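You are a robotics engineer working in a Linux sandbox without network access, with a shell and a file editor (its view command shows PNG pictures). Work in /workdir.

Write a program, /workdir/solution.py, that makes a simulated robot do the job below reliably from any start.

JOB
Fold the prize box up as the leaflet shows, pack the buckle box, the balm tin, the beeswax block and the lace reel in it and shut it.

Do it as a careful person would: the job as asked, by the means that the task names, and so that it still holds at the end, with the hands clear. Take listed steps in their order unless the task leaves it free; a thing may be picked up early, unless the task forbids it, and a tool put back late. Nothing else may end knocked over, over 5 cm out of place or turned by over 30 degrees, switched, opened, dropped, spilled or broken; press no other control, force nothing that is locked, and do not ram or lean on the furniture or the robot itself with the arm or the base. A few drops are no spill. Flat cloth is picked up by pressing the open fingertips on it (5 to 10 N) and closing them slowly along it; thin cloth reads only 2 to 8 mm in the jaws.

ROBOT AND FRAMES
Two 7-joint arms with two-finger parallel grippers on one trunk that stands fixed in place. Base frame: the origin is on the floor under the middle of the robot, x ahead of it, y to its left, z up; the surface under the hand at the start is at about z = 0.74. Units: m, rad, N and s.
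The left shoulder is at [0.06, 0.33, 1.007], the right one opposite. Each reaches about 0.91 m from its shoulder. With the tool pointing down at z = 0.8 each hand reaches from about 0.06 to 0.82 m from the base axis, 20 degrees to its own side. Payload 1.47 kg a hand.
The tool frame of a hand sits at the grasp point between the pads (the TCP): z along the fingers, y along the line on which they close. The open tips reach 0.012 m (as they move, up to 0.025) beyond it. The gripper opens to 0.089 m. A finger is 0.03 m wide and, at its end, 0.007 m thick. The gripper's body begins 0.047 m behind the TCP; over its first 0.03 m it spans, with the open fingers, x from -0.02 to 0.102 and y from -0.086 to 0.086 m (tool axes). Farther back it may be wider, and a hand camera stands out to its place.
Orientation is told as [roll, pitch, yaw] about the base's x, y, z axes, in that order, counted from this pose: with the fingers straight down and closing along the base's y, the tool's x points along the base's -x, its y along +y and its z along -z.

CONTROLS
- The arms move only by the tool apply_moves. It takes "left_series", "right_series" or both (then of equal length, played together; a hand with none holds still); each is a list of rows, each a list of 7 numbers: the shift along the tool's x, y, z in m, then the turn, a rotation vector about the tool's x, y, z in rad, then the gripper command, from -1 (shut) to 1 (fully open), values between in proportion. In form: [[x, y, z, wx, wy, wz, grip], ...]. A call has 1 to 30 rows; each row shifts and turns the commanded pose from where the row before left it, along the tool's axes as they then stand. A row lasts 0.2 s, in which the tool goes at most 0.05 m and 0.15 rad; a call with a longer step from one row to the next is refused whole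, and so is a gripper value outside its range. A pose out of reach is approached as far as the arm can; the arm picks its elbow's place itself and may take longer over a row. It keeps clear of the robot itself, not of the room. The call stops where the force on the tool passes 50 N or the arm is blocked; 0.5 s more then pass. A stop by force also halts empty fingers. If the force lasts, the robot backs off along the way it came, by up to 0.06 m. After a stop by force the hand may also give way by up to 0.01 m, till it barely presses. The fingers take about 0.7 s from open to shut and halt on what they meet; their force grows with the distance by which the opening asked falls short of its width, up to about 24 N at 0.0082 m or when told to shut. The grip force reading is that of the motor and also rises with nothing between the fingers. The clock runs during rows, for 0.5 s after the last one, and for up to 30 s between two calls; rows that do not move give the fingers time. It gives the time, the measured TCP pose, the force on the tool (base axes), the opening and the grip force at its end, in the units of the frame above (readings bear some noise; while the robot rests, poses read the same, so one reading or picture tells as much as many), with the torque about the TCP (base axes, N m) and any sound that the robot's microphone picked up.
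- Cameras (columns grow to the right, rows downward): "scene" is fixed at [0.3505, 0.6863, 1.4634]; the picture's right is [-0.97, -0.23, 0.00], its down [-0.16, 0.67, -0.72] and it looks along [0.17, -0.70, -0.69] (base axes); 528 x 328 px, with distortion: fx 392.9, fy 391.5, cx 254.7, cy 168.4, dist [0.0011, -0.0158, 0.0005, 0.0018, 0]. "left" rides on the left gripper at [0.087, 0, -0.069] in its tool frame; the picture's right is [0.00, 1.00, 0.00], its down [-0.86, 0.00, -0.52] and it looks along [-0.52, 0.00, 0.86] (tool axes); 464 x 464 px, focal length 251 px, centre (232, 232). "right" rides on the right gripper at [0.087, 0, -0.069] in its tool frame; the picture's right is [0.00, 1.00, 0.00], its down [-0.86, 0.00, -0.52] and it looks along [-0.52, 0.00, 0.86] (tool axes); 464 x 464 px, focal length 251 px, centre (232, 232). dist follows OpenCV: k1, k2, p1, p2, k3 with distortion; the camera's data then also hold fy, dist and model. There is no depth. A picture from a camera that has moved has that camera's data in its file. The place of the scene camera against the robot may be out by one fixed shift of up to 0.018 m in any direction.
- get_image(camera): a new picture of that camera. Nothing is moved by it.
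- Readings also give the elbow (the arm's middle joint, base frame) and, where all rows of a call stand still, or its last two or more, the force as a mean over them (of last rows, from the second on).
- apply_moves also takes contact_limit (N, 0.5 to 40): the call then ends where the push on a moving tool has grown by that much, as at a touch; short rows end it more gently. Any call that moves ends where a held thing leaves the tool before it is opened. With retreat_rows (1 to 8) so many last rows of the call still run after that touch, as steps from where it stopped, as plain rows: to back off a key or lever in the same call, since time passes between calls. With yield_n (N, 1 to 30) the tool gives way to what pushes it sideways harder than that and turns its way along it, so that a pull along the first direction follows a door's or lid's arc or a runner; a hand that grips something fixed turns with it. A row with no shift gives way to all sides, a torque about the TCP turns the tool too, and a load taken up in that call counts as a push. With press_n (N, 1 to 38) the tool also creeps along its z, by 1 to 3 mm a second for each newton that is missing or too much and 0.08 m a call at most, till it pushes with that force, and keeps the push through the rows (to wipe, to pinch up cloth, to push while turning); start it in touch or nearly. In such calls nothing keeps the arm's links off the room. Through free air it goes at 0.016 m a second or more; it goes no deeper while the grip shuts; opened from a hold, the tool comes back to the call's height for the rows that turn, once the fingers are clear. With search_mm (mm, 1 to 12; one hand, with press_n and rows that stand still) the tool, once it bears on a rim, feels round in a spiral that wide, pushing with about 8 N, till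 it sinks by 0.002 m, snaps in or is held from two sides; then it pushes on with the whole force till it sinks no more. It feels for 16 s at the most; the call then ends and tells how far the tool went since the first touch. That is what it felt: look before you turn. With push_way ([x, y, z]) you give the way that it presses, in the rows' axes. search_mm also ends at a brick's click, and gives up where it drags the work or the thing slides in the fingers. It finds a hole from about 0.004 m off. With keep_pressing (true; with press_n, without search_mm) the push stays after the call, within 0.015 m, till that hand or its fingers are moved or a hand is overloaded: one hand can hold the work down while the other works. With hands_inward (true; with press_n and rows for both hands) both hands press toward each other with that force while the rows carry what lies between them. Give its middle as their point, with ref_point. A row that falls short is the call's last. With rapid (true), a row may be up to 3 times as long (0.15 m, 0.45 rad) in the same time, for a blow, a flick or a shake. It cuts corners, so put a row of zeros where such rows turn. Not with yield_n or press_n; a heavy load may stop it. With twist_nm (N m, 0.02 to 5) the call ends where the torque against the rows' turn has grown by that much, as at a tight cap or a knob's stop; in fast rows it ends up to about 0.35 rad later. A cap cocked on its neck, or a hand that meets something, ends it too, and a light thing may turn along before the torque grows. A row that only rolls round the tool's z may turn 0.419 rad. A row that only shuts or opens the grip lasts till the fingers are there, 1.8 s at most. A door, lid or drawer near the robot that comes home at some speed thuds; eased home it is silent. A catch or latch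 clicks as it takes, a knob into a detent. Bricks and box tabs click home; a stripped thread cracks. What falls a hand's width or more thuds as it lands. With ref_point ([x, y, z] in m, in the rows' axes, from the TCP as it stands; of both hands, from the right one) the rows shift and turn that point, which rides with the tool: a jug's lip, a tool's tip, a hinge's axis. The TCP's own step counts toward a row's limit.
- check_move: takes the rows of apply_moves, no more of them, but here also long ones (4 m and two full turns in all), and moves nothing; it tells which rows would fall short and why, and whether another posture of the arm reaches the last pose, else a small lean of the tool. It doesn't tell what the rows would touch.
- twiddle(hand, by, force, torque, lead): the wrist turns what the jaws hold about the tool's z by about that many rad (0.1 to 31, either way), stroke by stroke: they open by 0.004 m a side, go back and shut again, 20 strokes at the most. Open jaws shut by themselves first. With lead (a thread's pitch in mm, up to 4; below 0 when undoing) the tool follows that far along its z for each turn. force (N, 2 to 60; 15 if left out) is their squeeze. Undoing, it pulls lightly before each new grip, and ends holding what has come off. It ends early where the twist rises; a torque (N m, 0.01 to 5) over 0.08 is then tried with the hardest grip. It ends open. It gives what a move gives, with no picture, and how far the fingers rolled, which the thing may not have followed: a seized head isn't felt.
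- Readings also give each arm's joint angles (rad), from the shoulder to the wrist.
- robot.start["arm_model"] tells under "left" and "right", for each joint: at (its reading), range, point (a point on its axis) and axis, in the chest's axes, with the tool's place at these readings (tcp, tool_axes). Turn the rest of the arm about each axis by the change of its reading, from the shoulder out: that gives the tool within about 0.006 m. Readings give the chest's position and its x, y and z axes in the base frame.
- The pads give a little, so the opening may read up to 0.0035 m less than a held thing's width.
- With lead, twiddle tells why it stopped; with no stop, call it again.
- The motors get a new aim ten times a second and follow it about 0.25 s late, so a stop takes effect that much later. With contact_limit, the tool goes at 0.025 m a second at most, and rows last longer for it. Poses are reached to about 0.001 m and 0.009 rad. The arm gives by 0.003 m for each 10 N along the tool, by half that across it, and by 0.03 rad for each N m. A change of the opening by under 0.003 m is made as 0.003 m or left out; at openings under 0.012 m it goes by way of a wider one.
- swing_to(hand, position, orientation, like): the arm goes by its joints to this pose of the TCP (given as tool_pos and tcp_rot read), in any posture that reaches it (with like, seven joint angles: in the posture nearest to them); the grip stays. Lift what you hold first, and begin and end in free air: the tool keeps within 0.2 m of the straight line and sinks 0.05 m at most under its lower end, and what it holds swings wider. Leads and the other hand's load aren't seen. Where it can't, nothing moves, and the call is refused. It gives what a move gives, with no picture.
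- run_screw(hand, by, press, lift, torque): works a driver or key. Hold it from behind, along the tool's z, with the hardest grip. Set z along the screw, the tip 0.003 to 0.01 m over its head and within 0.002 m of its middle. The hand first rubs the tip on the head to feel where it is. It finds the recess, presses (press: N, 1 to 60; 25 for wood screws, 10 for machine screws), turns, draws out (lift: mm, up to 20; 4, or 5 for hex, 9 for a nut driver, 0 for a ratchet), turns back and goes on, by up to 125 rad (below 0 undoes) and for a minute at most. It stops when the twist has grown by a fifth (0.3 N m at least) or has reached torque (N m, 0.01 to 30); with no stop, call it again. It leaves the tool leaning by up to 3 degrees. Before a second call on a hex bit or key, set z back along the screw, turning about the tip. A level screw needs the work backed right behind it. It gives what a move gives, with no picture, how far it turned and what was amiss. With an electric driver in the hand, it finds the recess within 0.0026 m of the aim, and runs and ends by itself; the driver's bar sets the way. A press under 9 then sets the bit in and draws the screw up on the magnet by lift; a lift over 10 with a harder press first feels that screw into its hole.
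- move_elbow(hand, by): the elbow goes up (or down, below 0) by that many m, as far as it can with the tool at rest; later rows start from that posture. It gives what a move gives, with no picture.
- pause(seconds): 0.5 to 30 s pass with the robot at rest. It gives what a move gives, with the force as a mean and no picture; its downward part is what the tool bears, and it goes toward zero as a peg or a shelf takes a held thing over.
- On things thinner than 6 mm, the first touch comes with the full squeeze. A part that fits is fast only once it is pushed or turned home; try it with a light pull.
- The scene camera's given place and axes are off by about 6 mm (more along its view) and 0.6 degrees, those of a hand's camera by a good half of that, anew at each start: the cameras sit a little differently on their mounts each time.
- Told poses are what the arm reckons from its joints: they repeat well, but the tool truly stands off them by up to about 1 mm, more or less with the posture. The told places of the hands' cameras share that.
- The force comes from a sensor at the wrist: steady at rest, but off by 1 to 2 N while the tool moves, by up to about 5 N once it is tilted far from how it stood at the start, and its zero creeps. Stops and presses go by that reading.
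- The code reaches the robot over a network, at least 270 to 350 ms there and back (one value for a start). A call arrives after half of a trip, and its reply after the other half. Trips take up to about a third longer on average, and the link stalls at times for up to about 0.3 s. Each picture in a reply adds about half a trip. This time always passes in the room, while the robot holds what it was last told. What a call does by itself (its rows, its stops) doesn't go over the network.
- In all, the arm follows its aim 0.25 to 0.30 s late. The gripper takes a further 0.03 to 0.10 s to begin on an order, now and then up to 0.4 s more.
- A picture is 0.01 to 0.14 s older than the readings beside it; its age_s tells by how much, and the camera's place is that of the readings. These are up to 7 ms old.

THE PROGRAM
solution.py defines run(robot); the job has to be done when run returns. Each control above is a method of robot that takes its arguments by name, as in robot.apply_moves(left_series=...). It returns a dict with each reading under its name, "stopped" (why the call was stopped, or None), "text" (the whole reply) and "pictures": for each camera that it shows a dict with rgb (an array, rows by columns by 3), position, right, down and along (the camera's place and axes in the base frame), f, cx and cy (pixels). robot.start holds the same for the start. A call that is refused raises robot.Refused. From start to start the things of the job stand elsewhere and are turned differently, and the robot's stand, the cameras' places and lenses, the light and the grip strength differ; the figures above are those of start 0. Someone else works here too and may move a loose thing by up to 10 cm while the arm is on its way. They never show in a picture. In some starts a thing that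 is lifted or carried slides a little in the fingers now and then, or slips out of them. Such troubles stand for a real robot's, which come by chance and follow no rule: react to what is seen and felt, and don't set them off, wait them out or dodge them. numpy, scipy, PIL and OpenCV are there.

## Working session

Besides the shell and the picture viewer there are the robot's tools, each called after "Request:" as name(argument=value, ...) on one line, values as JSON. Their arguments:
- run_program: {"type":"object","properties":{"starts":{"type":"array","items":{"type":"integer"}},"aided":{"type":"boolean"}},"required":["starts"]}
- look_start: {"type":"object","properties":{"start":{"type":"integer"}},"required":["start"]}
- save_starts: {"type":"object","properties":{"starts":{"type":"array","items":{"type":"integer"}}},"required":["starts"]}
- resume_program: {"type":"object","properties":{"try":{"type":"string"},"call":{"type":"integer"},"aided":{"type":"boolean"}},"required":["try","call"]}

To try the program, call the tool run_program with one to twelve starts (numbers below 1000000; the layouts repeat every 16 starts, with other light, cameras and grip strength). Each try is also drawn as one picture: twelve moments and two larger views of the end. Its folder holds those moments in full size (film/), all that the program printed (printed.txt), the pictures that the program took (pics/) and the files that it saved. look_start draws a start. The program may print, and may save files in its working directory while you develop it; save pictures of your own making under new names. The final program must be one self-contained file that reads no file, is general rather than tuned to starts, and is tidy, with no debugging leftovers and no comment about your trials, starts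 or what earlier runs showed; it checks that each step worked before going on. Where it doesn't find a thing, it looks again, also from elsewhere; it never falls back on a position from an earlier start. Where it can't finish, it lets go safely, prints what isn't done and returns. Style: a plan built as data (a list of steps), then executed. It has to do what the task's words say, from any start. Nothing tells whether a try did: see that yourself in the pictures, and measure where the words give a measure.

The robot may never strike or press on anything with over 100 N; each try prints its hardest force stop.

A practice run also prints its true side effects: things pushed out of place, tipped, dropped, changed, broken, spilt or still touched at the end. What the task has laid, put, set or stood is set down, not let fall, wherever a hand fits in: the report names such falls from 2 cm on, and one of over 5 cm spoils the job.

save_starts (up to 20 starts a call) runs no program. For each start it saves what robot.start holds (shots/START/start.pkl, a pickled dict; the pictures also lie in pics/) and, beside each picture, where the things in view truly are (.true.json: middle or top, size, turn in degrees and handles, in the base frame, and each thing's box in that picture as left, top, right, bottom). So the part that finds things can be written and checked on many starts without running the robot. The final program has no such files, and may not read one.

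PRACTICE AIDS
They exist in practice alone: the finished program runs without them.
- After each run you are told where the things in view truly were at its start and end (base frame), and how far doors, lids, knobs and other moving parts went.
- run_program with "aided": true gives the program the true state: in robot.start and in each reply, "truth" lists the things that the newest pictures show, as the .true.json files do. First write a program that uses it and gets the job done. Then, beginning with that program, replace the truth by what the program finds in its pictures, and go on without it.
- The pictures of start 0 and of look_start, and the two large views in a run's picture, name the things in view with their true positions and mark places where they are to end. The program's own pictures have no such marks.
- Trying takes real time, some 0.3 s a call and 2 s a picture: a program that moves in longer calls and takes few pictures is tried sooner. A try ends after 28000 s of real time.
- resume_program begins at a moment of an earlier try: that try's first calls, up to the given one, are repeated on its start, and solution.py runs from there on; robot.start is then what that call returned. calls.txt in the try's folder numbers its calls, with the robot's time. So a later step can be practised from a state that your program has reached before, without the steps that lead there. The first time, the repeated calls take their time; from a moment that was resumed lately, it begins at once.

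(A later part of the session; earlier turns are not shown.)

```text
pack the balm tin: the fingers met something on their way down
  look 408 t=1011 [ 490. -127. -181.] s=0.90/2561 err(1.7,9.9,-0.6) BW=98/87 LID=80/92 FL=68/87

start 143: the program ran to its end; ended at 961 s after 377 calls; force stops 1, the hardest at 50 N; side effects: none; picture: runs/075_start143/film.png
truly, at the start (base frame, m): prize box middle [0.459, -0.035, 0.741], turned -147.0 degrees; buckle box middle [0.631, 0.281, 0.762], turned -144.0 degrees; prize box inside top [0.46, -0.036, 0.743], turned -147.0 degrees; balm tin middle [0.566, 0.37, 0.762], turned -144.0 degrees; beeswax block middle [0.485, 0.311, 0.761], turned -144.0 degrees; lace reel middle [0.55, 0.222, 0.762], turned -144.0 degrees; prize box back wall middle [0.515, -0.12, 0.741], turned to -0.0 degrees (shut 90.0, open 0.0); prize box right side middle [0.362, -0.098, 0.741], turned to 0.0 degrees (shut 90.0, open 0.0); prize box front wall middle [0.404, 0.05, 0.741], turned to -0.0 degrees (shut 90.0, open 0.0); prize box left side middle [0.557, 0.029, 0.741], turned to 0.0 degrees (shut 90.0, open 0.0); prize box right back ear middle [0.417, -0.182, 0.741], turned to 0.0 degrees (shut 90.0, open 0.0); prize box wall top middle [0.389, 0.074, 0.741], turned to -0.0 degrees (shut 90.0, open 0.0); prize box left back ear middle [0.611, -0.056, 0.741], turned to 0.0 degrees (shut 90.0, open 0.0); prize box right front ear middle [0.306, -0.012, 0.741], turned to -0.0 degrees (shut 90.0, open 0.0); prize box left front ear middle [0.501, 0.114, 0.741], turned to -0.0 degrees (shut 90.0, open 0.0); prize box inner wall middle [0.374, 0.097, 0.741], turned to -0.0 degrees (shut 90.0, open 0.0)
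truly, at the end (base frame, m): lace reel middle [0.315, -0.041, 0.753], turned -99.0 degrees; prize box back wall middle [0.357, -0.142, 0.766], turned to 87.4 degrees (shut 90.0, open 0.0); prize box lid middle [0.357, -0.071, 0.79], turned to 92.6 degrees (shut 90.0, open 0.0); prize box left side middle [0.449, -0.064, 0.766], turned to 89.2 degrees (shut 90.0, open 0.0); prize box right lid wing middle [0.271, -0.068, 0.772], turned to 93.4 degrees (shut 90.0, open 0.0); prize box right side middle [0.265, -0.064, 0.766], turned to 89.2 degrees (shut 90.0, open 0.0); prize box wall top middle [0.357, 0.01, 0.791], turned to 88.3 degrees (shut 90.0, open 0.0); small prize board middle [0.561, 0.292, 0.746], turned -144.0 degrees; prize box inner wall middle [0.357, 0.006, 0.767], turned to 90.8 degrees (shut 90.0, open 0.0); prize box front wall middle [0.357, 0.013, 0.766], turned to 89.4 degrees (shut 90.0, open 0.0); box leaflet middle [0.855, -0.133, 0.873], turned -76.0 degrees
truly, parts that move: prize box back wall turns from 90 (shut) to 0 (open) degrees: -0 at the start, -0.2 to 90.5 on the way, 87.4 at the end; prize box right side turns from 90 (shut) to 0 (open) degrees: 0 at the start, 0 to 153.5 on the way, 89.2 at the end; prize box front wall turns from 90 (shut) to 0 (open) degrees: -0 at the start, -0 to 90.7 on the way, 89.4 at the end; prize box left side turns from 90 (shut) to 0 (open) degrees: 0 at the start, 0 to 153.8 on the way, 89.2 at the end; prize box right back ear turns from 90 (shut) to 0 (open) degrees: 0 at the start, -54.8 to 142.7 on the way, 89.4 at the end; prize box wall top turns from 90 (shut) to 0 (open) degrees: -0 at the start, -0.2 to 98.1 on the way, 88.3 at the end; prize box left back ear turns from 90 (shut) to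 0 (open) degrees: 0 at the start, -55.8 to 144.5 on the way, 89.4 at the end; prize box right front ear turns from 90 (shut) to 0 (open) degrees: -0 at the start, -54.9 to 142.9 on the way, 89.6 at the end
   ! pack 785.9 stopped in row 5 (left hand): the held thing left the tool; the commanded pose is now the measured one
pack the balm tin: stopped in row 5 (left hand): the held thing left the tool; the commanded pose is now the measured one
  look 374 t=952 [ 356.  -72. -180.] s=0.89/2619 err(1.4,7.9,0.0) RBE=82/89 LBE=81/89 BW=100/87 LID=79/93 FL=66/87

start 144: the program ran to its end; ended at 932 s after 380 calls; force stops 0; side effects: none; picture: runs/075_start144/film.png
truly, at the start (base frame, m): prize box middle [0.533, -0.099, 0.741], turned -129.0 degrees; buckle box middle [0.447, 0.22, 0.762], turned 69.0 degrees; prize box inside top [0.534, -0.1, 0.743], turned -129.0 degrees; balm tin middle [0.55, 0.18, 0.762], turned 69.0 degrees; beeswax block middle [0.586, 0.273, 0.761], turned 69.0 degrees; lace reel middle [0.483, 0.313, 0.762], turned 69.0 degrees; prize box back wall middle [0.611, -0.163, 0.741], turned to -0.0 degrees (shut 90.0, open 0.0); prize box lid middle [0.686, -0.224, 0.741], turned to 0.0 degrees (shut 90.0, open 0.0); prize box right lid wing middle [0.621, -0.308, 0.741], turned to 0.0 degrees (shut 90.0, open 0.0); prize box right back ear middle [0.537, -0.253, 0.741], turned to 0.0 degrees (shut 90.0, open 0.0); prize box left lid wing middle [0.755, -0.144, 0.741], turned to 0.0 degrees (shut 90.0, open 0.0); prize box left back ear middle [0.684, -0.073, 0.741], turned to 0.0 degrees (shut 90.0, open 0.0); prize box lid flap middle [0.756, -0.282, 0.741], turned to 0.0 degrees (shut 90.0, open 0.0);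 prize box right side middle [0.459, -0.189, 0.741], turned to 0.0 degrees (shut 90.0, open 0.0); small prize board middle [0.512, 0.248, 0.746], turned 69.0 degrees; prize box left side middle [0.606, -0.009, 0.741], turned to 0.0 degrees (shut 90.0, open 0.0)
truly, at the end (base frame, m): lace reel middle [0.357, -0.052, 0.753], turned 113.0 degrees; prize box back wall middle [0.402, -0.156, 0.766], turned to 87.5 degrees (shut 90.0, open 0.0); prize box lid middle [0.402, -0.086, 0.789], turned to 93.5 degrees (shut 90.0, open 0.0); prize box left side middle [0.494, -0.08, 0.766], turned to 89.9 degrees (shut 90.0, open 0.0); small prize board middle [0.512, 0.248, 0.746], turned 69.0 degrees; prize box right lid wing middle [0.317, -0.082, 0.771], turned to 94.9 degrees (shut 90.0, open 0.0); prize box right side middle [0.311, -0.078, 0.766], turned to 89.4 degrees (shut 90.0, open 0.0); prize box wall top middle [0.403, -0.005, 0.791], turned to 85.6 degrees (shut 90.0, open 0.0); prize box inner wall middle [0.403, -0.009, 0.767], turned to 93.6 degrees (shut 90.0, open 0.0); prize box front wall middle [0.403, -0.002, 0.766], turned to 89.4 degrees (shut 90.0, open 0.0)
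truly, parts that move: prize box back wall turns from 90 (shut) to 0 (open) degrees: -0 at the start, -0.9 to 90.5 on the way, 87.5 at the end; prize box lid turns from 90 (shut) to 0 (open) degrees: 0 at the start, -3 to 93.5 on the way, 93.5 at the end; prize box right lid wing turns from 90 (shut) to 0 (open) degrees: 0 at the start, 0 to 159.8 on the way, 94.9 at the end; prize box right back ear turns from 90 (shut) to 0 (open) degrees: 0 at the start, -59.3 to 142.4 on the way, 89.4 at the end; prize box left lid wing turns from 90 (shut) to 0 (open) degrees: 0 at the start, 0 to 152.2 on the way, 90.7 at the end; prize box left back ear turns from 90 (shut) to 0 (open) degrees: 0 at the start, -59.8 to 148 on the way, 89.4 at the end; prize box lid flap turns from 90 (shut) to 0 (open) degrees: 0 at the start, 0 to 127 on the way, 86.2 at the end; prize box right side turns from 90 (shut) to 0 (open) degrees: 0 at the start, 0 to 154.8 on the way, 89.4 at the end
   ! fold 577.6 stopped in row 3 (left hand): the held thing left the tool; the commanded pose is now the measured one
pack the buckle box: the buckle box has been moved
  look 377 t=922 [ 403.  -85. -181.] s=0.90/2617 err(-0.0,5.9,0.2) RBE=81/89 BW=102/88 LID=78/94 FL=66/86

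start 145: the program ran to its end; ended at 940 s after 367 calls; force stops 0; side effects: none; picture: runs/075_start145/film.png
truly, at the start (base frame, m): prize box middle [0.475, -0.101, 0.741], turned -73.0 degrees; buckle box middle [0.593, 0.257, 0.762], turned -73.0 degrees; prize box inside top [0.477, -0.1, 0.743], turned -73.0 degrees; balm tin middle [0.488, 0.224, 0.762], turned -73.0 degrees; beeswax block middle [0.518, 0.129, 0.761], turned -73.0 degrees; lace reel middle [0.623, 0.162, 0.762], turned -73.0 degrees; prize box front wall middle [0.378, -0.131, 0.741], turned to -0.0 degrees (shut 90.0, open 0.0); prize box wall top middle [0.352, -0.139, 0.741], turned to -0.0 degrees (shut 90.0, open 0.0); prize box right side middle [0.51, -0.212, 0.741], turned to 0.0 degrees (shut 90.0, open 0.0); prize box right front ear middle [0.412, -0.242, 0.741], turned to -0.0 degrees (shut 90.0, open 0.0); prize box inner wall middle [0.326, -0.147, 0.741], turned to -0.0 degrees (shut 90.0, open 0.0); prize box back wall middle [0.572, -0.071, 0.741], turned to -0.0 degrees (shut 90.0, open 0.0); prize box left side middle [0.441, 0.01, 0.741], turned to 0.0 degrees (shut 90.0, open 0.0); prize box left front ear middle [0.343, -0.021, 0.741], turned to -0.0 degrees (shut 90.0, open 0.0); prize box right back ear middle [0.606, -0.182, 0.741], turned to 0.0 degrees (shut 90.0, open 0.0); small prize board middle [0.56, 0.194, 0.746], turned -73.0 degrees
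truly, at the end (base frame, m): lace reel middle [0.399, -0.096, 0.753], turned -28.0 degrees; prize box back wall middle [0.445, -0.199, 0.766], turned to 87.4 degrees (shut 90.0, open 0.0); prize box lid middle [0.445, -0.128, 0.791], turned to 92.3 degrees (shut 90.0, open 0.0); prize box left side middle [0.537, -0.121, 0.766], turned to 89.5 degrees (shut 90.0, open 0.0); small prize board middle [0.56, 0.194, 0.746], turned -73.0 degrees; prize box right lid wing middle [0.359, -0.125, 0.772], turned to 94.1 degrees (shut 90.0, open 0.0); prize box right side middle [0.353, -0.121, 0.766], turned to 89.2 degrees (shut 90.0, open 0.0); prize box wall top middle [0.445, -0.048, 0.791], turned to 86.8 degrees (shut 90.0, open 0.0); prize box lid flap middle [0.445, -0.056, 0.771], turned to 87.3 degrees (shut 90.0, open 0.0); prize box inner wall middle [0.445, -0.052, 0.767], turned to 92.3 degrees (shut 90.0, open 0.0); prize box front wall middle [0.445, -0.044, 0.766], turned to 89.4 degrees (shut 90.0, open 0.0)
truly, parts that move: prize box front wall turns from 90 (shut) to 0 (open) degrees: -0 at the start, -0 to 91 on the way, 89.4 at the end; prize box wall top turns from 90 (shut) to 0 (open) degrees: -0 at the start, -1 to 97.3 on the way, 86.8 at the end; prize box right side turns from 90 (shut) to 0 (open) degrees: 0 at the start, 0 to 154.6 on the way, 89.2 at the end; prize box right front ear turns from 90 (shut) to 0 (open) degrees: -0 at the start, -58.6 to 140.7 on the way, 89.6 at the end; prize box inner wall turns from 90 (shut) to 0 (open) degrees: -0 at the start, -1.6 to 105.4 on the way, 92.3 at the end; prize box back wall turns from 90 (shut) to 0 (open) degrees: -0 at the start, -0 to 90.5 on the way, 87.4 at the end; prize box left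 side turns from 90 (shut) to 0 (open) degrees: 0 at the start, 0 to 152.8 on the way, 89.5 at the end; prize box left front ear turns from 90 (shut) to 0 (open) degrees: -0 at the start, -52.2 to 141.7 on the way, 89.6 at the end
  look 364 t=927 [ 444. -130. -180.] s=0.88/2683 err(1.2,9.1,-0.1) RBE=81/89 BW=101/87 LID=79/92 FL=67/87

start 146: the program ran to its end; ended at 929 s after 372 calls; force stops 0; side effects: none; picture: runs/075_start146/film.png
truly, at the start (base frame, m): prize box middle [0.481, -0.193, 0.741], turned -109.0 degrees; buckle box middle [0.438, 0.113, 0.762], turned 73.0 degrees; prize box inside top [0.483, -0.194, 0.743], turned -109.0 degrees; balm tin middle [0.543, 0.082, 0.762], turned 73.0 degrees; beeswax block middle [0.572, 0.177, 0.761], turned 73.0 degrees; lace reel middle [0.467, 0.209, 0.762], turned 73.0 degrees; small prize board middle [0.5, 0.147, 0.746], turned 73.0 degrees; prize box front wall middle [0.386, -0.16, 0.741], turned to -0.0 degrees (shut 90.0, open 0.0); prize box right front ear middle [0.347, -0.27, 0.741], turned to -0.0 degrees (shut 90.0, open 0.0); prize box wall top middle [0.359, -0.151, 0.741], turned to -0.0 degrees (shut 90.0, open 0.0); prize box right side middle [0.443, -0.303, 0.741], turned to 0.0 degrees (shut 90.0, open 0.0); prize box inner wall middle [0.333, -0.142, 0.741], turned to 0.0 degrees (shut 90.0, open 0.0); prize box left front ear middle [0.422, -0.05, 0.741], turned to -0.0 degrees (shut 90.0, open 0.0); prize box back wall middle [0.577, -0.226, 0.741], turned to -0.0 degrees (shut 90.0, open 0.0); prize box left side middle [0.519, -0.084, 0.741], turned to 0.0 degrees (shut 90.0, open 0.0); prize box right back ear middle [0.539, -0.336, 0.741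], turned to 0.0 degrees (shut 90.0, open 0.0)
truly, at the end (base frame, m): prize box middle [0.405, -0.177, 0.741], turned 179.0 degrees; lace reel middle [0.363, -0.154, 0.753], turned 117.0 degrees; prize box back wall middle [0.404, -0.255, 0.766], turned to 87.4 degrees (shut 90.0, open 0.0); prize box lid middle [0.405, -0.184, 0.79], turned to 92.7 degrees (shut 90.0, open 0.0); prize box left side middle [0.497, -0.178, 0.766], turned to 89.2 degrees (shut 90.0, open 0.0); small prize board middle [0.5, 0.147, 0.746], turned 73.0 degrees; prize box right lid wing middle [0.319, -0.18, 0.772], turned to 93.6 degrees (shut 90.0, open 0.0); prize box right side middle [0.313, -0.176, 0.766], turned to 89.2 degrees (shut 90.0, open 0.0); prize box wall top middle [0.406, -0.104, 0.791], turned to 88.0 degrees (shut 90.0, open 0.0); prize box inner wall middle [0.406, -0.107, 0.767], turned to 91.2 degrees (shut 90.0, open 0.0); prize box front wall middle [0.406, -0.1, 0.766], turned to 89.4 degrees (shut 90.0, open 0.0)
truly, parts that move: prize box front wall turns from 90 (shut) to 0 (open) degrees: -0 at the start, -0 to 90.7 on the way, 89.4 at the end; prize box right front ear turns from 90 (shut) to 0 (open) degrees: -0 at the start, -52.9 to 140.8 on the way, 89.6 at the end; prize box wall top turns from 90 (shut) to 0 (open) degrees: -0 at the start, -0.7 to 98 on the way, 88 at the end; prize box right side turns from 90 (shut) to 0 (open) degrees: 0 at the start, 0 to 152.9 on the way, 89.2 at the end; prize box inner wall turns from 90 (shut) to 0 (open) degrees: 0 at the start, -1.2 to 100.8 on the way, 91.2 at the end; prize box left front ear turns from 90 (shut) to 0 (open) degrees: -0 at the start, -54.1 to 147.8 on the way, 89.6 at the end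; prize box back wall turns from 90 (shut) to 0 (open) degrees: -0 at the start, -0.2 to 90.5 on the way, 87.4 at the end; prize box left side turns from 90 (shut) to 0 (open) degrees: 0 at the start, 0 to 153.3 on the way, 89.2 at the end
  look 369 t=919 [ 406. -184. -181.] s=0.84/2638 err(-1.3,7.3,-0.4) BW=97/87 LID=80/93 FL=69/87

start 147: the program ran to its end; ended at 943 s after 384 calls; force stops 0; side effects: none; picture: runs/075_start147/film.png
truly, at the start (base frame, m): prize box middle [0.57, -0.238, 0.741], turned -166.0 degrees; buckle box middle [0.661, 0.116, 0.762], turned -180.0 degrees; prize box inside top [0.571, -0.24, 0.743], turned -166.0 degrees; balm tin middle [0.661, 0.226, 0.762], turned -180.0 degrees; beeswax block middle [0.561, 0.226, 0.761], turned -180.0 degrees; lace reel middle [0.561, 0.116, 0.762], turned -180.0 degrees; prize box right front ear middle [0.433, -0.167, 0.741], turned to -0.0 degrees (shut 90.0, open 0.0); prize box right side middle [0.458, -0.267, 0.741], turned to 0.0 degrees (shut 90.0, open 0.0); prize box front wall middle [0.545, -0.14, 0.741], turned to -0.0 degrees (shut 90.0, open 0.0); prize box wall top middle [0.538, -0.113, 0.741], turned to -0.0 degrees (shut 90.0, open 0.0); prize box inner wall middle [0.532, -0.086, 0.741], turned to -0.0 degrees (shut 90.0, open 0.0); prize box right back ear middle [0.482, -0.364, 0.741], turned to 0.0 degrees (shut 90.0, open 0.0); small prize board middle [0.611, 0.166, 0.746], turned -180.0 degrees; prize box back wall middle [0.595, -0.336, 0.741], turned to -0.0 degrees (shut 90.0, open 0.0); prize box left front ear middle [0.658, -0.11, 0.741], turned to -0.0 degrees (shut 90.0, open 0.0); prize box left side middle [0.683, -0.21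, 0.741], turned to 0.0 degrees (shut 90.0, open 0.0)
truly, at the end (base frame, m): prize box middle [0.456, -0.146, 0.741], turned -180.0 degrees; lace reel middle [0.418, -0.123, 0.753], turned -135.0 degrees; prize box back wall middle [0.456, -0.224, 0.766], turned to 87.6 degrees (shut 90.0, open 0.0); prize box lid middle [0.456, -0.153, 0.789], turned to 93.2 degrees (shut 90.0, open 0.0); prize box left side middle [0.548, -0.146, 0.766], turned to 89.4 degrees (shut 90.0, open 0.0); small prize board middle [0.611, 0.166, 0.746], turned -180.0 degrees; prize box right lid wing middle [0.371, -0.15, 0.771], turned to 95.9 degrees (shut 90.0, open 0.0); prize box right side middle [0.365, -0.146, 0.766], turned to 89.4 degrees (shut 90.0, open 0.0); prize box wall top middle [0.456, -0.072, 0.791], turned to 85.7 degrees (shut 90.0, open 0.0); prize box inner wall middle [0.456, -0.076, 0.767], turned to 93.4 degrees (shut 90.0, open 0.0); prize box front wall middle [0.456, -0.069, 0.766], turned to 89.4 degrees (shut 90.0, open 0.0)
truly, parts that move: prize box right front ear turns from 90 (shut) to 0 (open) degrees: -0 at the start, -56.6 to 143.5 on the way, 89.6 at the end; prize box right side turns from 90 (shut) to 0 (open) degrees: 0 at the start, 0 to 154 on the way, 89.4 at the end; prize box front wall turns from 90 (shut) to 0 (open) degrees: -0 at the start, -0 to 90.6 on the way, 89.4 at the end; prize box wall top turns from 90 (shut) to 0 (open) degrees: -0 at the start, -1.2 to 98 on the way, 85.7 at the end; prize box inner wall turns from 90 (shut) to 0 (open) degrees: -0 at the start, -1.9 to 101.9 on the way, 93.4 at the end; prize box right back ear turns from 90 (shut) to 0 (open) degrees: 0 at the start, -56.6 to 139.8 on the way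, 89.4 at the end; prize box back wall turns from 90 (shut) to 0 (open) degrees: -0 at the start, -0 to 90.5 on the way, 87.6 at the end; prize box left front ear turns from 90 (shut) to 0 (open) degrees: -0 at the start, -55.7 to 149 on the way, 89.6 at the end
  look 21 t=42 [ 507. -143. -110.] s=0.95/943 err(-8.6,4.2,-0.0)
  look 23 t=46 [ 508. -143. -110.] s=0.97/1160 err(-9.0,5.4,0.0)
  look 32 t=64 [ 472. -134.  -95.] s=0.95/952 err(-7.1,5.2,-0.5)
   ! fold 104.9 stopped in row 3 (left hand): the held thing left the tool; the commanded pose is now the measured one
  look 381 t=933 [ 458. -153. -180.] s=0.90/2746 err(-1.9,7.0,-0.2) BW=102/88 LID=78/93 FL=65/86

start 148: the program ran to its end; ended at 957 s after 377 calls; force stops 0; side effects: none; picture: runs/075_start148/film.png
truly, at the start (base frame, m): prize box middle [0.524, -0.051, 0.741], turned -161.0 degrees; buckle box middle [0.614, 0.404, 0.762], turned -39.0 degrees; prize box inside top [0.524, -0.052, 0.743], turned -161.0 degrees; balm tin middle [0.546, 0.318, 0.762], turned -39.0 degrees; beeswax block middle [0.624, 0.255, 0.761], turned -39.0 degrees; lace reel middle [0.693, 0.341, 0.762], turned -39.0 degrees; prize box right side middle [0.414, -0.088, 0.741], turned to 0.0 degrees (shut 90.0, open 0.0); prize box front wall middle [0.491, 0.045, 0.741], turned to -0.0 degrees (shut 90.0, open 0.0); prize box right front ear middle [0.381, 0.009, 0.741], turned to -0.0 degrees (shut 90.0, open 0.0); prize box wall top middle [0.482, 0.072, 0.741], turned to -0.0 degrees (shut 90.0, open 0.0); prize box right back ear middle [0.447, -0.184, 0.741], turned to 0.0 degrees (shut 90.0, open 0.0); prize box back wall middle [0.556, -0.146, 0.741], turned to -0.0 degrees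 (shut 90.0, open 0.0); prize box inner wall middle [0.473, 0.097, 0.741], turned to -0.0 degrees (shut 90.0, open 0.0); small prize board middle [0.622, 0.333, 0.746], turned -39.0 degrees; prize box left side middle [0.634, -0.013, 0.741], turned to 0.0 degrees (shut 90.0, open 0.0); prize box left front ear middle [0.6, 0.084, 0.741], turned to -0.0 degrees (shut 90.0, open 0.0)
truly, at the end (base frame, m): lace reel middle [0.453, 0.0, 0.753], turned 7.0 degrees; prize box back wall middle [0.497, -0.102, 0.766], turned to 87.5 degrees (shut 90.0, open 0.0); prize box lid middle [0.497, -0.031, 0.79], turned to 92.9 degrees (shut 90.0, open 0.0); prize box left side middle [0.588, -0.024, 0.766], turned to 89.3 degrees (shut 90.0, open 0.0); small prize board middle [0.622, 0.333, 0.746], turned -39.0 degrees; prize box right lid wing middle [0.41, -0.029, 0.771], turned to 92.9 degrees (shut 90.0, open 0.0); prize box right side middle [0.405, -0.024, 0.766], turned to 89.3 degrees (shut 90.0, open 0.0); prize box wall top middle [0.496, 0.049, 0.791], turned to 88.1 degrees (shut 90.0, open 0.0); prize box inner wall middle [0.496, 0.046, 0.767], turned to 91.1 degrees (shut 90.0, open 0.0); prize box front wall middle [0.496, 0.053, 0.766], turned to 89.4 degrees (shut 90.0, open 0.0)
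truly, parts that move: prize box right side turns from 90 (shut) to 0 (open) degrees: 0 at the start, 0 to 153.3 on the way, 89.3 at the end; prize box front wall turns from 90 (shut) to 0 (open) degrees: -0 at the start, -0 to 90.7 on the way, 89.4 at the end; prize box right front ear turns from 90 (shut) to 0 (open) degrees: -0 at the start, -54.2 to 144 on the way, 89.6 at the end; prize box wall top turns from 90 (shut) to 0 (open) degrees: -0 at the start, -0.3 to 98 on the way, 88.1 at the end; prize box right back ear turns from 90 (shut) to 0 (open) degrees: 0 at the start, -54.1 to 143.5 on the way, 89.4 at the end; prize box back wall turns from 90 (shut) to 0 (open) degrees: -0 at the start, -0 to 90.5 on the way, 87.5 at the end; prize box inner wall turns from 90 (shut) to 0 (open) degrees: -0 at the start, -0.8 to 108.8 on the way, 91.1 at the end; prize box left side turns from 90 (shut) to 0 (open) degrees: 0 at the start, 0 to 156.8 on the way, 89.3 at the end
  look 374 t=947 [ 494.  -33. -180.] s=0.84/2591 err(2.7,8.8,0.1) RBE=81/89 BW=101/88 LID=79/93 FL=66/87

start 149: the program ran to its end; ended at 931 s after 364 calls; force stops 0; side effects: none; picture: runs/075_start149/film.png
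truly, at the start (base frame, m): prize box middle [0.469, -0.157, 0.741], turned -111.0 degrees; buckle box middle [0.633, 0.221, 0.762], turned -136.0 degrees; prize box inside top [0.47, -0.157, 0.743], turned -111.0 degrees; balm tin middle [0.556, 0.3, 0.762], turned -136.0 degrees; beeswax block middle [0.484, 0.23, 0.761], turned -136.0 degrees; lace reel middle [0.561, 0.151, 0.762], turned -136.0 degrees; prize box front wall middle [0.374, -0.121, 0.741], turned to -0.0 degrees (shut 90.0, open 0.0); prize box wall top middle [0.348, -0.111, 0.741], turned to -0.0 degrees (shut 90.0, open 0.0); prize box inner wall middle [0.322, -0.101, 0.741], turned to -0.0 degrees (shut 90.0, open 0.0); prize box left front ear middle [0.414, -0.012, 0.741], turned to -0.0 degrees (shut 90.0, open 0.0); prize box left side middle [0.509, -0.048, 0.741], turned to 0.0 degrees (shut 90.0, open 0.0); small prize board middle [0.562, 0.222, 0.746], turned -136.0 degrees; prize box right front ear middle [0.332, -0.229, 0.741], turned to -0.0 degrees (shut 90.0, open 0.0); prize box right side middle [0.428, -0.265, 0.741], turned to 0.0 degrees (shut 90.0, open 0.0); prize box back wall middle [0.563, -0.192, 0.741], turned to -0.0 degrees (shut 90.0, open 0.0); prize box left back ear middle [0.604, -0.084, 0.741], turned to 0.0 degrees (shut 90.0, open 0.0)
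truly, at the end (base frame, m): lace reel middle [0.309, -0.08, 0.753], turned -91.0 degrees; prize box back wall middle [0.352, -0.182, 0.766], turned to 87.5 degrees (shut 90.0, open 0.0); prize box lid middle [0.351, -0.111, 0.79], turned to 93.1 degrees (shut 90.0, open 0.0); prize box left side middle [0.443, -0.104, 0.766], turned to 89.6 degrees (shut 90.0, open 0.0); prize box right lid wing middle [0.266, -0.108, 0.771], turned to 93.4 degrees (shut 90.0, open 0.0); prize box right side middle [0.26, -0.104, 0.766], turned to 89.3 degrees (shut 90.0, open 0.0); prize box wall top middle [0.351, -0.03, 0.791], turned to 88.8 degrees (shut 90.0, open 0.0); prize box inner wall middle [0.351, -0.034, 0.767], turned to 90.4 degrees (shut 90.0, open 0.0); small prize board middle [0.562, 0.222, 0.746], turned -136.0 degrees; prize box front wall middle [0.351, -0.027, 0.766], turned to 89.4 degrees (shut 90.0, open 0.0)
truly, parts that move: prize box front wall turns from 90 (shut) to 0 (open) degrees: -0 at the start, -0 to 90.7 on the way, 89.4 at the end; prize box wall top turns from 90 (shut) to 0 (open) degrees: -0 at the start, -0.5 to 98.1 on the way, 88.8 at the end; prize box inner wall turns from 90 (shut) to 0 (open) degrees: -0 at the start, -1 to 107.1 on the way, 90.4 at the end; prize box left front ear turns from 90 (shut) to 0 (open) degrees: -0 at the start, -51.9 to 145.6 on the way, 89.6 at the end; prize box left side turns from 90 (shut) to 0 (open) degrees: 0 at the start, 0 to 152.6 on the way, 89.6 at the end; prize box right front ear turns from 90 (shut) to 0 (open) degrees: -0 at the start, -55.1 to 143.5 on the way, 89.6 at the end; prize box right side turns from 90 (shut) to 0 (open) degrees: 0 at the start, 0 to 153.6 on the way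, 89.3 at the end; prize box back wall turns from 90 (shut) to 0 (open) degrees: -0 at the start, -0.3 to 90.5 on the way, 87.5 at the end
   ! fold 583.5 stopped in row 3 (left hand): the held thing left the tool; the commanded pose is now the measured one
  look 361 t=921 [ 353. -111. -180.] s=0.88/2637 err(-1.7,7.4,-0.1) RBE=81/89 BW=100/88 LID=79/93 FL=67/87

start 150: the program ran to its end; ended at 971 s after 382 calls; force stops 0; side effects: none; picture: runs/075_start150/film.png
truly, at the start (base frame, m): prize box middle [0.367, -0.328, 0.741], turned -153.0 degrees; buckle box middle [0.571, 0.062, 0.762], turned -118.0 degrees; prize box inside top [0.368, -0.33, 0.743], turned -153.0 degrees; balm tin middle [0.474, 0.115, 0.762], turned -118.0 degrees; beeswax block middle [0.427, 0.027, 0.761], turned -118.0 degrees; lace reel middle [0.524, -0.026, 0.762], turned -118.0 degrees; small prize board middle [0.503, 0.042, 0.746], turned -118.0 degrees; prize box front wall middle [0.321, -0.238, 0.741], turned to -0.0 degrees (shut 90.0, open 0.0); prize box wall top middle [0.308, -0.214, 0.741], turned to -0.0 degrees (shut 90.0, open 0.0); prize box left side middle [0.47, -0.275, 0.741], turned to 0.0 degrees (shut 90.0, open 0.0); prize box left front ear middle [0.423, -0.184, 0.741], turned to -0.0 degrees (shut 90.0, open 0.0); prize box inner wall middle [0.295, -0.189, 0.741], turned to -0.0 degrees (shut 90.0, open 0.0); prize box back wall middle [0.414, -0.418, 0.741], turned to -0.0 degrees (shut 90.0, open 0.0); prize box right side middle [0.264, -0.382, 0.741], turned to 0.0 degrees (shut 90.0, open 0.0); prize box right front ear middle [0.217, -0.291, 0.741], turned to -0.0 degrees (shut 90.0, open 0.0); prize box left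 back ear middle [0.516, -0.365, 0.741], turned to 0.0 degrees (shut 90.0, open 0.0)
truly, at the end (base frame, m): prize box middle [0.4, -0.192, 0.741], turned 164.0 degrees; lace reel middle [0.364, -0.155, 0.753], turned -90.0 degrees; prize box back wall middle [0.378, -0.267, 0.766], turned to 87.4 degrees (shut 90.0, open 0.0); prize box lid middle [0.398, -0.199, 0.79], turned to 92.7 degrees (shut 90.0, open 0.0); prize box left side middle [0.488, -0.218, 0.766], turned to 90.1 degrees (shut 90.0, open 0.0); small prize board middle [0.503, 0.042, 0.746], turned -118.0 degrees; prize box right lid wing middle [0.316, -0.172, 0.772], turned to 93.0 degrees (shut 90.0, open 0.0); prize box right side middle [0.312, -0.167, 0.766], turned to 89.2 degrees (shut 90.0, open 0.0); prize box wall top middle [0.421, -0.122, 0.791], turned to 87.6 degrees (shut 90.0, open 0.0); prize box inner wall middle [0.42, -0.125, 0.767], turned to 91.6 degrees (shut 90.0, open 0.0); prize box front wall middle [0.422, -0.119, 0.766], turned to 89.4 degrees (shut 90.0, open 0.0)
truly, parts that move: prize box front wall turns from 90 (shut) to 0 (open) degrees: -0 at the start, -0 to 90.7 on the way, 89.4 at the end; prize box wall top turns from 90 (shut) to 0 (open) degrees: -0 at the start, -0 to 97.6 on the way, 87.6 at the end; prize box left side turns from 90 (shut) to 0 (open) degrees: 0 at the start, 0 to 151.2 on the way, 90.1 at the end; prize box left front ear turns from 90 (shut) to 0 (open) degrees: -0 at the start, -46.5 to 147.5 on the way, 89.6 at the end; prize box inner wall turns from 90 (shut) to 0 (open) degrees: -0 at the start, -0 to 105.1 on the way, 91.6 at the end; prize box back wall turns from 90 (shut) to 0 (open) degrees: -0 at the start, -0.4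 to 90.5 on the way, 87.4 at the end; prize box right side turns from 90 (shut) to 0 (open) degrees: 0 at the start, 0 to 156.5 on the way, 89.2 at the end; prize box right front ear turns from 90 (shut) to 0 (open) degrees: -0 at the start, -64.7 to 139.1 on the way, 89.6 at the end
  look 379 t=962 [ 398. -199. -197.] s=0.86/2880 err(0.3,7.8,-0.9) BW=97/87 LID=80/93 FL=67/87

start 151: the program ran to its end; ended at 933 s after 358 calls; force stops 1, the hardest at 50 N; side effects: none; picture: runs/075_start151/film.png
truly, at the start (base frame, m): prize box middle [0.453, -0.13, 0.741], turned -95.0 degrees; buckle box middle [0.713, 0.156, 0.762], turned -164.0 degrees; prize box inside top [0.455, -0.131, 0.743], turned -95.0 degrees; balm tin middle [0.683, 0.262, 0.762], turned -164.0 degrees; beeswax block middle [0.587, 0.235, 0.761], turned -164.0 degrees; lace reel middle [0.616, 0.129, 0.762], turned -164.0 degrees; prize box left side middle [0.464, -0.015, 0.741], turned to 0.0 degrees (shut 90.0, open 0.0); prize box front wall middle [0.353, -0.121, 0.741], turned to -0.0 degrees (shut 90.0, open 0.0); prize box back wall middle [0.554, -0.14, 0.741], turned to -0.0 degrees (shut 90.0, open 0.0); prize box wall top middle [0.325, -0.119, 0.741], turned to -0.0 degrees (shut 90.0, open 0.0); prize box left front ear middle [0.362, -0.006, 0.741], turned to -0.0 degrees (shut 90.0, open 0.0); prize box left back ear middle [0.564, -0.024, 0.741], turned to 0.0 degrees (shut 90.0, open 0.0); prize box right side middle [0.443, -0.246, 0.741], turned to 0.0 degrees (shut 90.0, open 0.0); prize box inner wall middle [0.297, -0.116, 0.741], turned to -0.0 degrees (shut 90.0, open 0.0); prize box right front ear middle [0.341, -0.237, 0.741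], turned to -0.0 degrees (shut 90.0, open 0.0); prize box right back ear middle [0.543, -0.255, 0.741], turned to 0.0 degrees (shut 90.0, open 0.0)
truly, at the end (base frame, m): lace reel middle [0.398, -0.12, 0.753], turned -120.0 degrees; prize box back wall middle [0.441, -0.223, 0.766], turned to 87.5 degrees (shut 90.0, open 0.0); prize box lid middle [0.441, -0.152, 0.79], turned to 92.9 degrees (shut 90.0, open 0.0); prize box left side middle [0.533, -0.146, 0.766], turned to 89.3 degrees (shut 90.0, open 0.0); prize box right lid wing middle [0.355, -0.149, 0.771], turned to 92.2 degrees (shut 90.0, open 0.0); prize box right side middle [0.35, -0.144, 0.766], turned to 89.3 degrees (shut 90.0, open 0.0); prize box wall top middle [0.442, -0.072, 0.791], turned to 89.6 degrees (shut 90.0, open 0.0); prize box lid flap middle [0.442, -0.08, 0.769], turned to 86.7 degrees (shut 90.0, open 0.0); prize box inner wall middle [0.442, -0.075, 0.766], turned to 89.6 degrees (shut 90.0, open 0.0); small prize board middle [0.651, 0.19, 0.746], turned -164.0 degrees; prize box front wall middle [0.442, -0.068, 0.766], turned to 89.4 degrees (shut 90.0, open 0.0); box leaflet middle [0.933, -0.289, 0.873], turned -106.0 degrees
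truly, parts that move: prize box left side turns from 90 (shut) to 0 (open) degrees: 0 at the start, 0 to 153.8 on the way, 89.3 at the end; prize box front wall turns from 90 (shut) to 0 (open) degrees: -0 at the start, -0 to 90.7 on the way, 89.4 at the end; prize box back wall turns from 90 (shut) to 0 (open) degrees: -0 at the start, -0.4 to 90.5 on the way, 87.5 at the end; prize box wall top turns from 90 (shut) to 0 (open) degrees: -0 at the start, -0.4 to 98.1 on the way, 89.6 at the end; prize box left front ear turns from 90 (shut) to 0 (open) degrees: -0 at the start, -56 to 144.5 on the way, 89.6 at the end; prize box left back ear turns from 90 (shut) to 0 (open) degrees: 0 at the start, -56 to 145.9 on the way, 89.4 at the end; prize box right side turns from 90 (shut) to 0 (open) degrees: 0 at the start, 0 to 153.4 on the way, 89.3 at the end; prize box inner wall turns from 90 (shut) to 0 (open) degrees: -0 at the start, -0.9 to 105.3 on the way, 89.6 at the end
   ! push_front 354.7 stopped in row 2 (left hand): the force on the tool passed its limit at 50 N (the readings are from after the stop); the commanded pose is now the measured one
  look 355 t=919 [ 438. -154. -181.] s=0.88/2446 err(4.2,8.7,-0.7) RBE=83/89 BW=97/88 LID=80/93 FL=68/87
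```

```bash
cd /workdir; grep -B14 -A3 "fold.*passed its limit" runs/075_start141/moves.txt | cut -c1-150; for s in 140 141 142 151; do echo; grep -B3 -A2 "push_front.*passed its limit" runs/075_start$s/moves.txt | cut -c1-130; done; echo; grep -h -A0 "felt" runs/075*/moves.txt | awk 'NF==4' | awk '{print $4}' | sort -n | uniq -c | tr '\n' ';'
```

```text
19 unwind t=39.0 R(309,27,200) e0 box(3,-3) 0/0 
21 go t=45.6 L(-309,-27,200) e0 R(-64,62,218) e2 box(3,-3) 0/0 
23 go t=52.4 L(-309,-27,200) e0 R(64,60,220) e0 box(3,-3) 0/0 
25 press t=59.9 L(-123,-0,24) e0 w50 R(6,-0,21) e1 box(1,-0) 0/0 
26 press t=61.0 L(-123,-0,24) e0 w50 R(6,-0,14) e0 box(1,-0) 0/0 
27 press t=62.5 R(6,-0,7) e6 rF(2,-5,14) box(1,1) 0/0 
28 press t=63.7 R(6,0,7) e11 rF(4,-9,27) box(1,1) 0/0 
29 press t=64.8 R(6,0,7) e14 rF(5,-12,34) box(1,1) 0/0 
30 catch t=66.9 L(-123,0,1) e3 w50 lF(-0,-2,6) R(6,0,7) e15 rF(1,-4,29) box(1,1) 0/0 
31 catch t=68.8 L(-115,0,1) e3 w51 lF(-2,-0,5) R(6,0,7) e15 rF(2,-5,29) box(1,1) 0/0 
32 catch t=70.0 L(-114,0,1) e6 w52 lF(-7,-1,6) R(6,0,7) e15 rF(2,-4,29) box(1,1) 0/0 
33 catch t=71.3 L(-113,1,1) e10 w53 lF(-12,-2,8) R(6,0,7) e15 rF(3,-5,29) box(1,1) 0/0 
34 catch t=73.1 L(-113,1,1) e12 w54 lF(-15,-4,8) R(6,0,7) e15 rF(5,-4,29) box(1,1) 0/0 
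    felt -0.9 14.2 0.5
35 fold t=75.8 L(-106,1,22) e23 w50 rF(1,-1,4) box(4,1) 0/0 LS=5 stopped in row 9 (right hand): the force on the tool passed its limit at 50 N (the re
36 let_go t=79.0 L(-115,2,89) e1 w50 R(37,0,83) e1 box(4,2) 0/0 
37 withdraw t=89.7 L(-309,-28,200) e1 w50 box(4,2) 0/0 
38 withdraw t=103.4 R(309,28,199) e1 box(4,2) 0/0 

140 push_front t=369.2 L(33,41,9) e18 lF(-6,-13,30) R(29,-38,9) e24 rF(12,31,22) box(1,1) -1/0 IW=66 
141 push_front t=370.5 L(33,41,9) e18 lF(-6,-13,30) R(27,-42,9) e24 rF(10,30,23) box(-0,0) -1/0 WT=87 IW=76 
142 push_front t=371.9 L(33,41,9) e18 lF(-6,-14,31) R(27,-45,9) e25 rF(8,30,22) box(-0,0) -1/0 WT=81 IW=86 
143 push_front t=373.6 L(33,41,10) e19 R(28,-55,3) e15 box(1,-4) -2/0 WT=79 IW=100 stopped in row 2 (left hand): the force on the 
144 push_front t=375.2 L(33,41,10) e1 R(28,-55,3) e6 rF(6,-4,18) box(1,-4) -2/0 heard: click, click
145 push_front t=380.3 L(33,41,9) e19 lF(-1,-2,27) R(26,-56,3) e5 rF(2,4,8) box(1,-4) -2/0 

166 push_front t=435.8 L(34,42,10) e23 lF(-6,-12,32) R(32,-42,8) e21 rF(4,24,13) box(2,2) -0/0 WT=82 IW=84 
167 push_front t=437.1 L(34,42,10) e23 lF(-6,-14,32) R(32,-45,8) e21 rF(4,24,12) box(2,2) -0/0 WT=76 IW=94 
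168 push_front t=438.4 L(34,42,10) e23 lF(-5,-12,31) R(32,-49,8) e21 rF(5,24,13) box(2,2) -0/0 WT=71 IW=103 
169 push_front t=439.9 L(35,42,11) e24 lF(-1,-0,1) R(32,-55,6) e17 box(2,-4) -1/0 WT=80 IW=99 stopped in row 2 (left hand): the fo
170 push_front t=441.8 L(35,41,11) e1 R(32,-54,2) e5 rF(2,-5,11) box(3,-5) -1/0 heard: click, click
171 push_front t=447.6 L(35,41,10) e24 lF(2,-0,26) R(31,-55,2) e4 rF(1,2,3) box(2,-5) -1/0 

171 push_front t=430.8 L(34,42,9) e22 lF(-4,-11,31) R(32,-40,8) e17 rF(3,20,7) box(2,4) 0/0 WT=82 IW=85 
172 push_front t=432.1 L(34,42,9) e22 lF(-4,-11,30) R(32,-43,8) e17 rF(3,20,7) box(2,4) 0/0 WT=76 IW=94 
173 push_front t=433.4 L(34,41,9) e22 lF(-4,-11,31) R(32,-47,8) e15 rF(2,18,6) box(2,4) 0/0 WT=70 IW=106 
174 push_front t=434.7 L(34,42,10) e23 lF(-0,-1,2) R(33,-52,6) e13 box(2,2) 0/0 WT=79 IW=100 stopped in row 2 (left hand): the for
175 push_front t=436.6 L(34,42,10) e1 R(33,-51,2) e5 rF(2,-6,14) box(2,2) 0/0 
176 push_front t=442.6 L(34,42,9) e24 lF(3,1,26) R(32,-51,3) e5 rF(1,3,5) box(2,2) 0/0 WT=80 IW=99 

131 push_front t=350.7 L(34,41,9) e22 lF(-5,-12,30) R(34,-40,8) e20 q133,-24,-112,143,-42,35,-118 rF(3,22,12) box(3,4) 1/0 WT=83 I
132 push_front t=352.0 L(34,41,9) e22 lF(-7,-14,32) R(34,-44,8) e19 q133,-24,-111,144,-41,35,-118 rF(2,22,10) box(3,4) 1/0 WT=74 I
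133 push_front t=353.3 L(34,41,9) e22 lF(-5,-12,30) R(34,-48,8) e18 q133,-23,-111,144,-40,34,-118 rF(3,21,11) box(3,4) 1/0 WT=70 I
134 push_front t=354.7 L(34,41,10) e23 R(34,-52,7) e16 q132,-23,-110,145,-40,34,-118 box(3,-2) -0/0 WT=79 IW=100 stopped in row 2 
135 push_front t=356.8 L(35,41,10) e0 R(33,-51,2) e5 q134,-24,-112,144,-42,34,-117 rF(5,-6,20) box(3,-2) -0/0 
136 push_front t=362.7 L(34,41,9) e23 lF(2,1,26) R(33,-51,2) e5 q134,-23,-112,145,-42,33,-116 rF(2,4,9) box(3,-2) -0/0 WT=80 IW=99

      3 -1.0;      1 -0.8;     51 0.0;      4 0.1;      4 0.2;      1 0.3;      1 0.4;      1 0.5;      3 0.6;      1 0.8;      2 1.0;      1 1.1;
```

```bash
cd /workdir; awk '/^\[12\]/,/^\[13\]/' runs/075_start142/moves.txt | cut -c1-150; echo; awk '/^\[12\]/,/^\[13\]/' runs/075_start143/moves.txt | cut -c1-150; echo;  awk '/^\[11\]/,/^\[12\]/' runs/075_start144/moves.txt | cut -c1-150
```

```text
[12] pack the balm tin (call 334) q33,-5,-15,123,-1,62,109 q13,-25,11,142,-1,51,25
    true balm tin [-214. -218.   22.] tilt 0 yaw -133
335 go t=834.9 L(-152,-234,149) e1 R(8,310,201) e1 box(-2,-2) 0/0 
337 pick t=837.4 L(-214,-216,79) e1 w88 box(-2,-2) 0/0 
    felt 1.5 12.0 405.0 0.0 52.0 76.0
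339 pick t=841.4 L(-214,-215,44) e1 w76 box(-2,-2) 0/0 
340 pick t=843.7 L(-215,-216,24) e11 w77 lF(1,-1,1) box(-2,-2) 0/0 stopped in row 7 (left hand): touch
341 let_go t=846.5 L(-215,-216,90) e1 w76 R(8,310,201) e0 box(-2,-2) 0/0 
342 withdraw t=860.8 L(11,-310,200) e0 w76 box(-2,-2) 0/0 
343 withdraw t=862.0 R(8,310,201) e1 box(-2,-2) 0/0 
344 withdraw t=863.3 L(11,-310,200) e1 w76 box(-2,-2) 0/0 
345 go t=865.8 L(12,-310,200) e1 R(64,60,219) e0 box(-2,-2) 0/0 
  look 346 t=866 [ 490. -117. -180.] s=1.00/1015 err(2.1,1.7,-0.3)
    true balm tin [-204. -269.   22.] tilt 0 yaw -129
347 go t=869.1 L(-152,-198,148) e1 R(8,310,200) e1 box(-2,-2) 0/0 
349 go t=871.4 L(-144,-247,149) e1 R(8,310,200) e0 box(-2,-2) 0/0 
351 pick t=873.8 L(-204,-268,80) e0 w88 box(-2,-2) 0/0 
    felt 1.4 12.0 405.0 0.0 52.0 76.0
353 pick t=876.9 L(-204,-268,44) e1 w76 box(-2,-2) 0/0 
354 pick t=879.2 L(-204,-268,14) e1 w76 box(-2,-2) 0/0 
    felt 1.5 -1.3 -0.6 0.0
356 pick t=881.8 L(-204,-268,14) e1 w52 box(-2,-2) 0/0 
357 pack t=885.5 L(-42,32,35) e0 w52 box(-2,-2) 0/0 
358 pack t=888.3 L(-42,33,5) e9 w52 box(-2,-2) 0/0 stopped in row 10 (left hand): touch
359 pack t=891.0 L(-42,33,90) e0 w60 box(-2,-2) 0/0 
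360 go t=894.1 L(12,-310,201) e1 R(64,60,219) e0 box(-2,-2) 0/0 
  look 361 t=894 [ 490. -116. -180.] s=0.99/1026 err(2.0,1.5,-0.3)
[13] pack the beeswax block (call 361) q52,-6,-33,122,-3,63,111 q13,-25,12,142,-0,51,24

[12] pack the balm tin (call 296) q33,-33,-16,146,-9,66,114 q37,-42,10,152,-3,60,47
    true balm tin [-207. -434.   22.] tilt 0 yaw 36
297 go t=770.2 L(-148,-426,148) e1 R(-1,310,200) e1 box(1,1) 0/0 
298 unwind t=772.3 L(-148,-425,149) e0 box(1,1) 0/0 
300 pick t=775.2 L(-207,-434,81) e2 w88 box(1,1) 0/0 
    felt 0.9 12.0 405.0 0.0 52.0 76.0
302 pick t=779.3 L(-207,-434,43) e1 w76 box(1,1) 0/0 
303 pick t=781.4 L(-207,-435,13) e1 w76 box(1,1) 0/0 
    felt 1.7 -2.0 0.0 0.0
305 pick t=784.0 L(-207,-435,13) e0 w51 box(1,1) 0/0 
306 pack t=785.9 L(-173,-337,80) e394 w42 box(1,1) 0/0 stopped in row 5 (left hand): the held thing left the tool; the commanded pose is now the measu
307 let_go t=787.7 L(-173,-337,90) e1 w42 R(-0,311,200) e0 box(1,1) 0/0 
308 withdraw t=799.1 L(1,-310,199) e1 w42 box(1,1) 0/0 
309 withdraw t=800.4 R(-0,310,200) e1 box(1,1) 0/0 
310 withdraw t=801.6 L(0,-310,200) e0 w42 box(1,1) 0/0 
311 go t=804.9 L(0,-310,200) e0 R(63,61,219) e1 box(1,1) 0/0 
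  look 312 t=805 [ 358.  -63. -180.] s=0.99/1127 err(-1.5,-0.7,-0.1)
    true balm tin [-208. -432.   22.] tilt 0 yaw 36
313 go t=808.9 L(-117,-307,149) e0 R(-0,310,200) e0 box(1,1) 0/0 
315 go t=811.4 L(-159,-392,149) e0 R(-0,310,200) e0 box(1,1) 0/0 
317 pick t=813.9 L(-207,-432,79) e1 w88 box(1,1) 0/0 
    felt 1.2 12.0 405.0 0.0 52.0 76.0
319 pick t=816.6 L(-207,-432,43) e0 w76 box(1,1) 0/0 
320 pick t=818.7 L(-208,-432,13) e0 w76 box(1,1) 0/0 
    felt 1.6 -1.6 -0.3 0.0
322 pick t=821.2 L(-208,-432,13) e0 w51 box(1,1) 0/0 
323 pack t=825.5 L(-43,33,34) e1 w51 box(1,1) 0/0 
324 pack t=828.4 L(-42,32,5) e8 w51 box(1,1) 0/0 stopped in row 10 (left hand): touch
325 pack t=831.0 L(-42,32,90) e1 w60 box(1,1) 0/0 
326 go t=834.2 L(2,-310,199) e2 R(65,60,219) e1 box(1,1) 0/0 
  look 327 t=834 [ 358.  -64. -180.] s=0.99/1101 err(-1.2,-0.3,-0.1)
[13] pack the beeswax block (call 327) q28,-33,-11,147,-6,66,111 q37,-42,10,152,-3,60,47

[11] pack the buckle box (call 287) q-17,-25,30,138,13,64,4 q12,-16,8,127,3,69,19
    true buckle box [ -40. -297.   22.] tilt 0 yaw -110
288 go t=724.0 L(25,-312,149) e1 R(-3,310,200) e0 box(1,3) 1/0 
290 pick t=726.2 L(-41,-298,80) e1 w88 box(1,3) 1/0 
    felt 0.6 12.0 339.0 0.0 66.0 88.0
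292 pick t=728.6 L(-41,-298,41) e1 w88 box(1,3) 1/0 
293 pick t=730.9 L(-40,-298,20) e9 w88 lF(1,1,2) box(1,3) 1/0 stopped in row 7 (left hand): touch
    felt 1.6 22.6 -20.8 0.0
295 let_go t=734.4 L(-40,-298,90) e0 w88 R(-4,310,200) e0 box(1,3) 1/0 
296 withdraw t=740.7 L(3,-310,199) e1 w88 box(1,3) 1/0 
297 withdraw t=742.0 R(-4,311,201) e1 box(1,3) 1/0 
298 withdraw t=743.2 L(3,-310,199) e1 w88 box(1,3) 1/0 
299 go t=745.6 L(3,-310,200) e1 R(64,60,219) e1 box(1,3) 1/0 
  look 300 t=746 [ 403.  -77. -181.] s=0.99/985 err(-0.5,-2.5,-0.6)
    true buckle box [ -68. -309.   22.] tilt 0 yaw -111
301 go t=749.0 L(19,-276,149) e1 R(-3,310,200) e0 box(0,2) 1/0 
302 unwind t=750.9 L(19,-277,149) e0 box(0,2) 1/0 
304 pick t=753.2 L(-68,-311,80) e1 w88 box(0,2) 1/0 
    felt 0.4 12.0 338.0 0.0 66.0 74.0
306 pick t=756.3 L(-68,-311,42) e1 w74 box(0,2) 1/0 
307 pick t=758.6 L(-68,-311,12) e1 w74 box(0,2) 1/0 
    felt 0.6 1.7 -1.4 0.0
309 pick t=761.1 L(-67,-311,12) e1 w65 box(0,2) 1/0 
310 pack t=765.9 L(-35,-26,33) e1 w65 box(0,2) 1/0 
311 pack t=768.7 L(-36,-26,3) e9 w65 box(0,2) 1/0 stopped in row 10 (left hand): touch
312 pack t=771.4 L(-35,-25,91) e1 w73 box(0,2) 1/0 
313 go t=774.2 L(4,-310,199) e1 R(64,61,219) e1 box(0,2) 1/0 
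  look 314 t=774 [ 403.  -77. -180.] s=0.99/990 err(0.0,-2.1,-0.5)
[12] pack the balm tin (call 314) q42,-23,-23,138,-10,64,114 q15,-39,22,149,8,57,31
```

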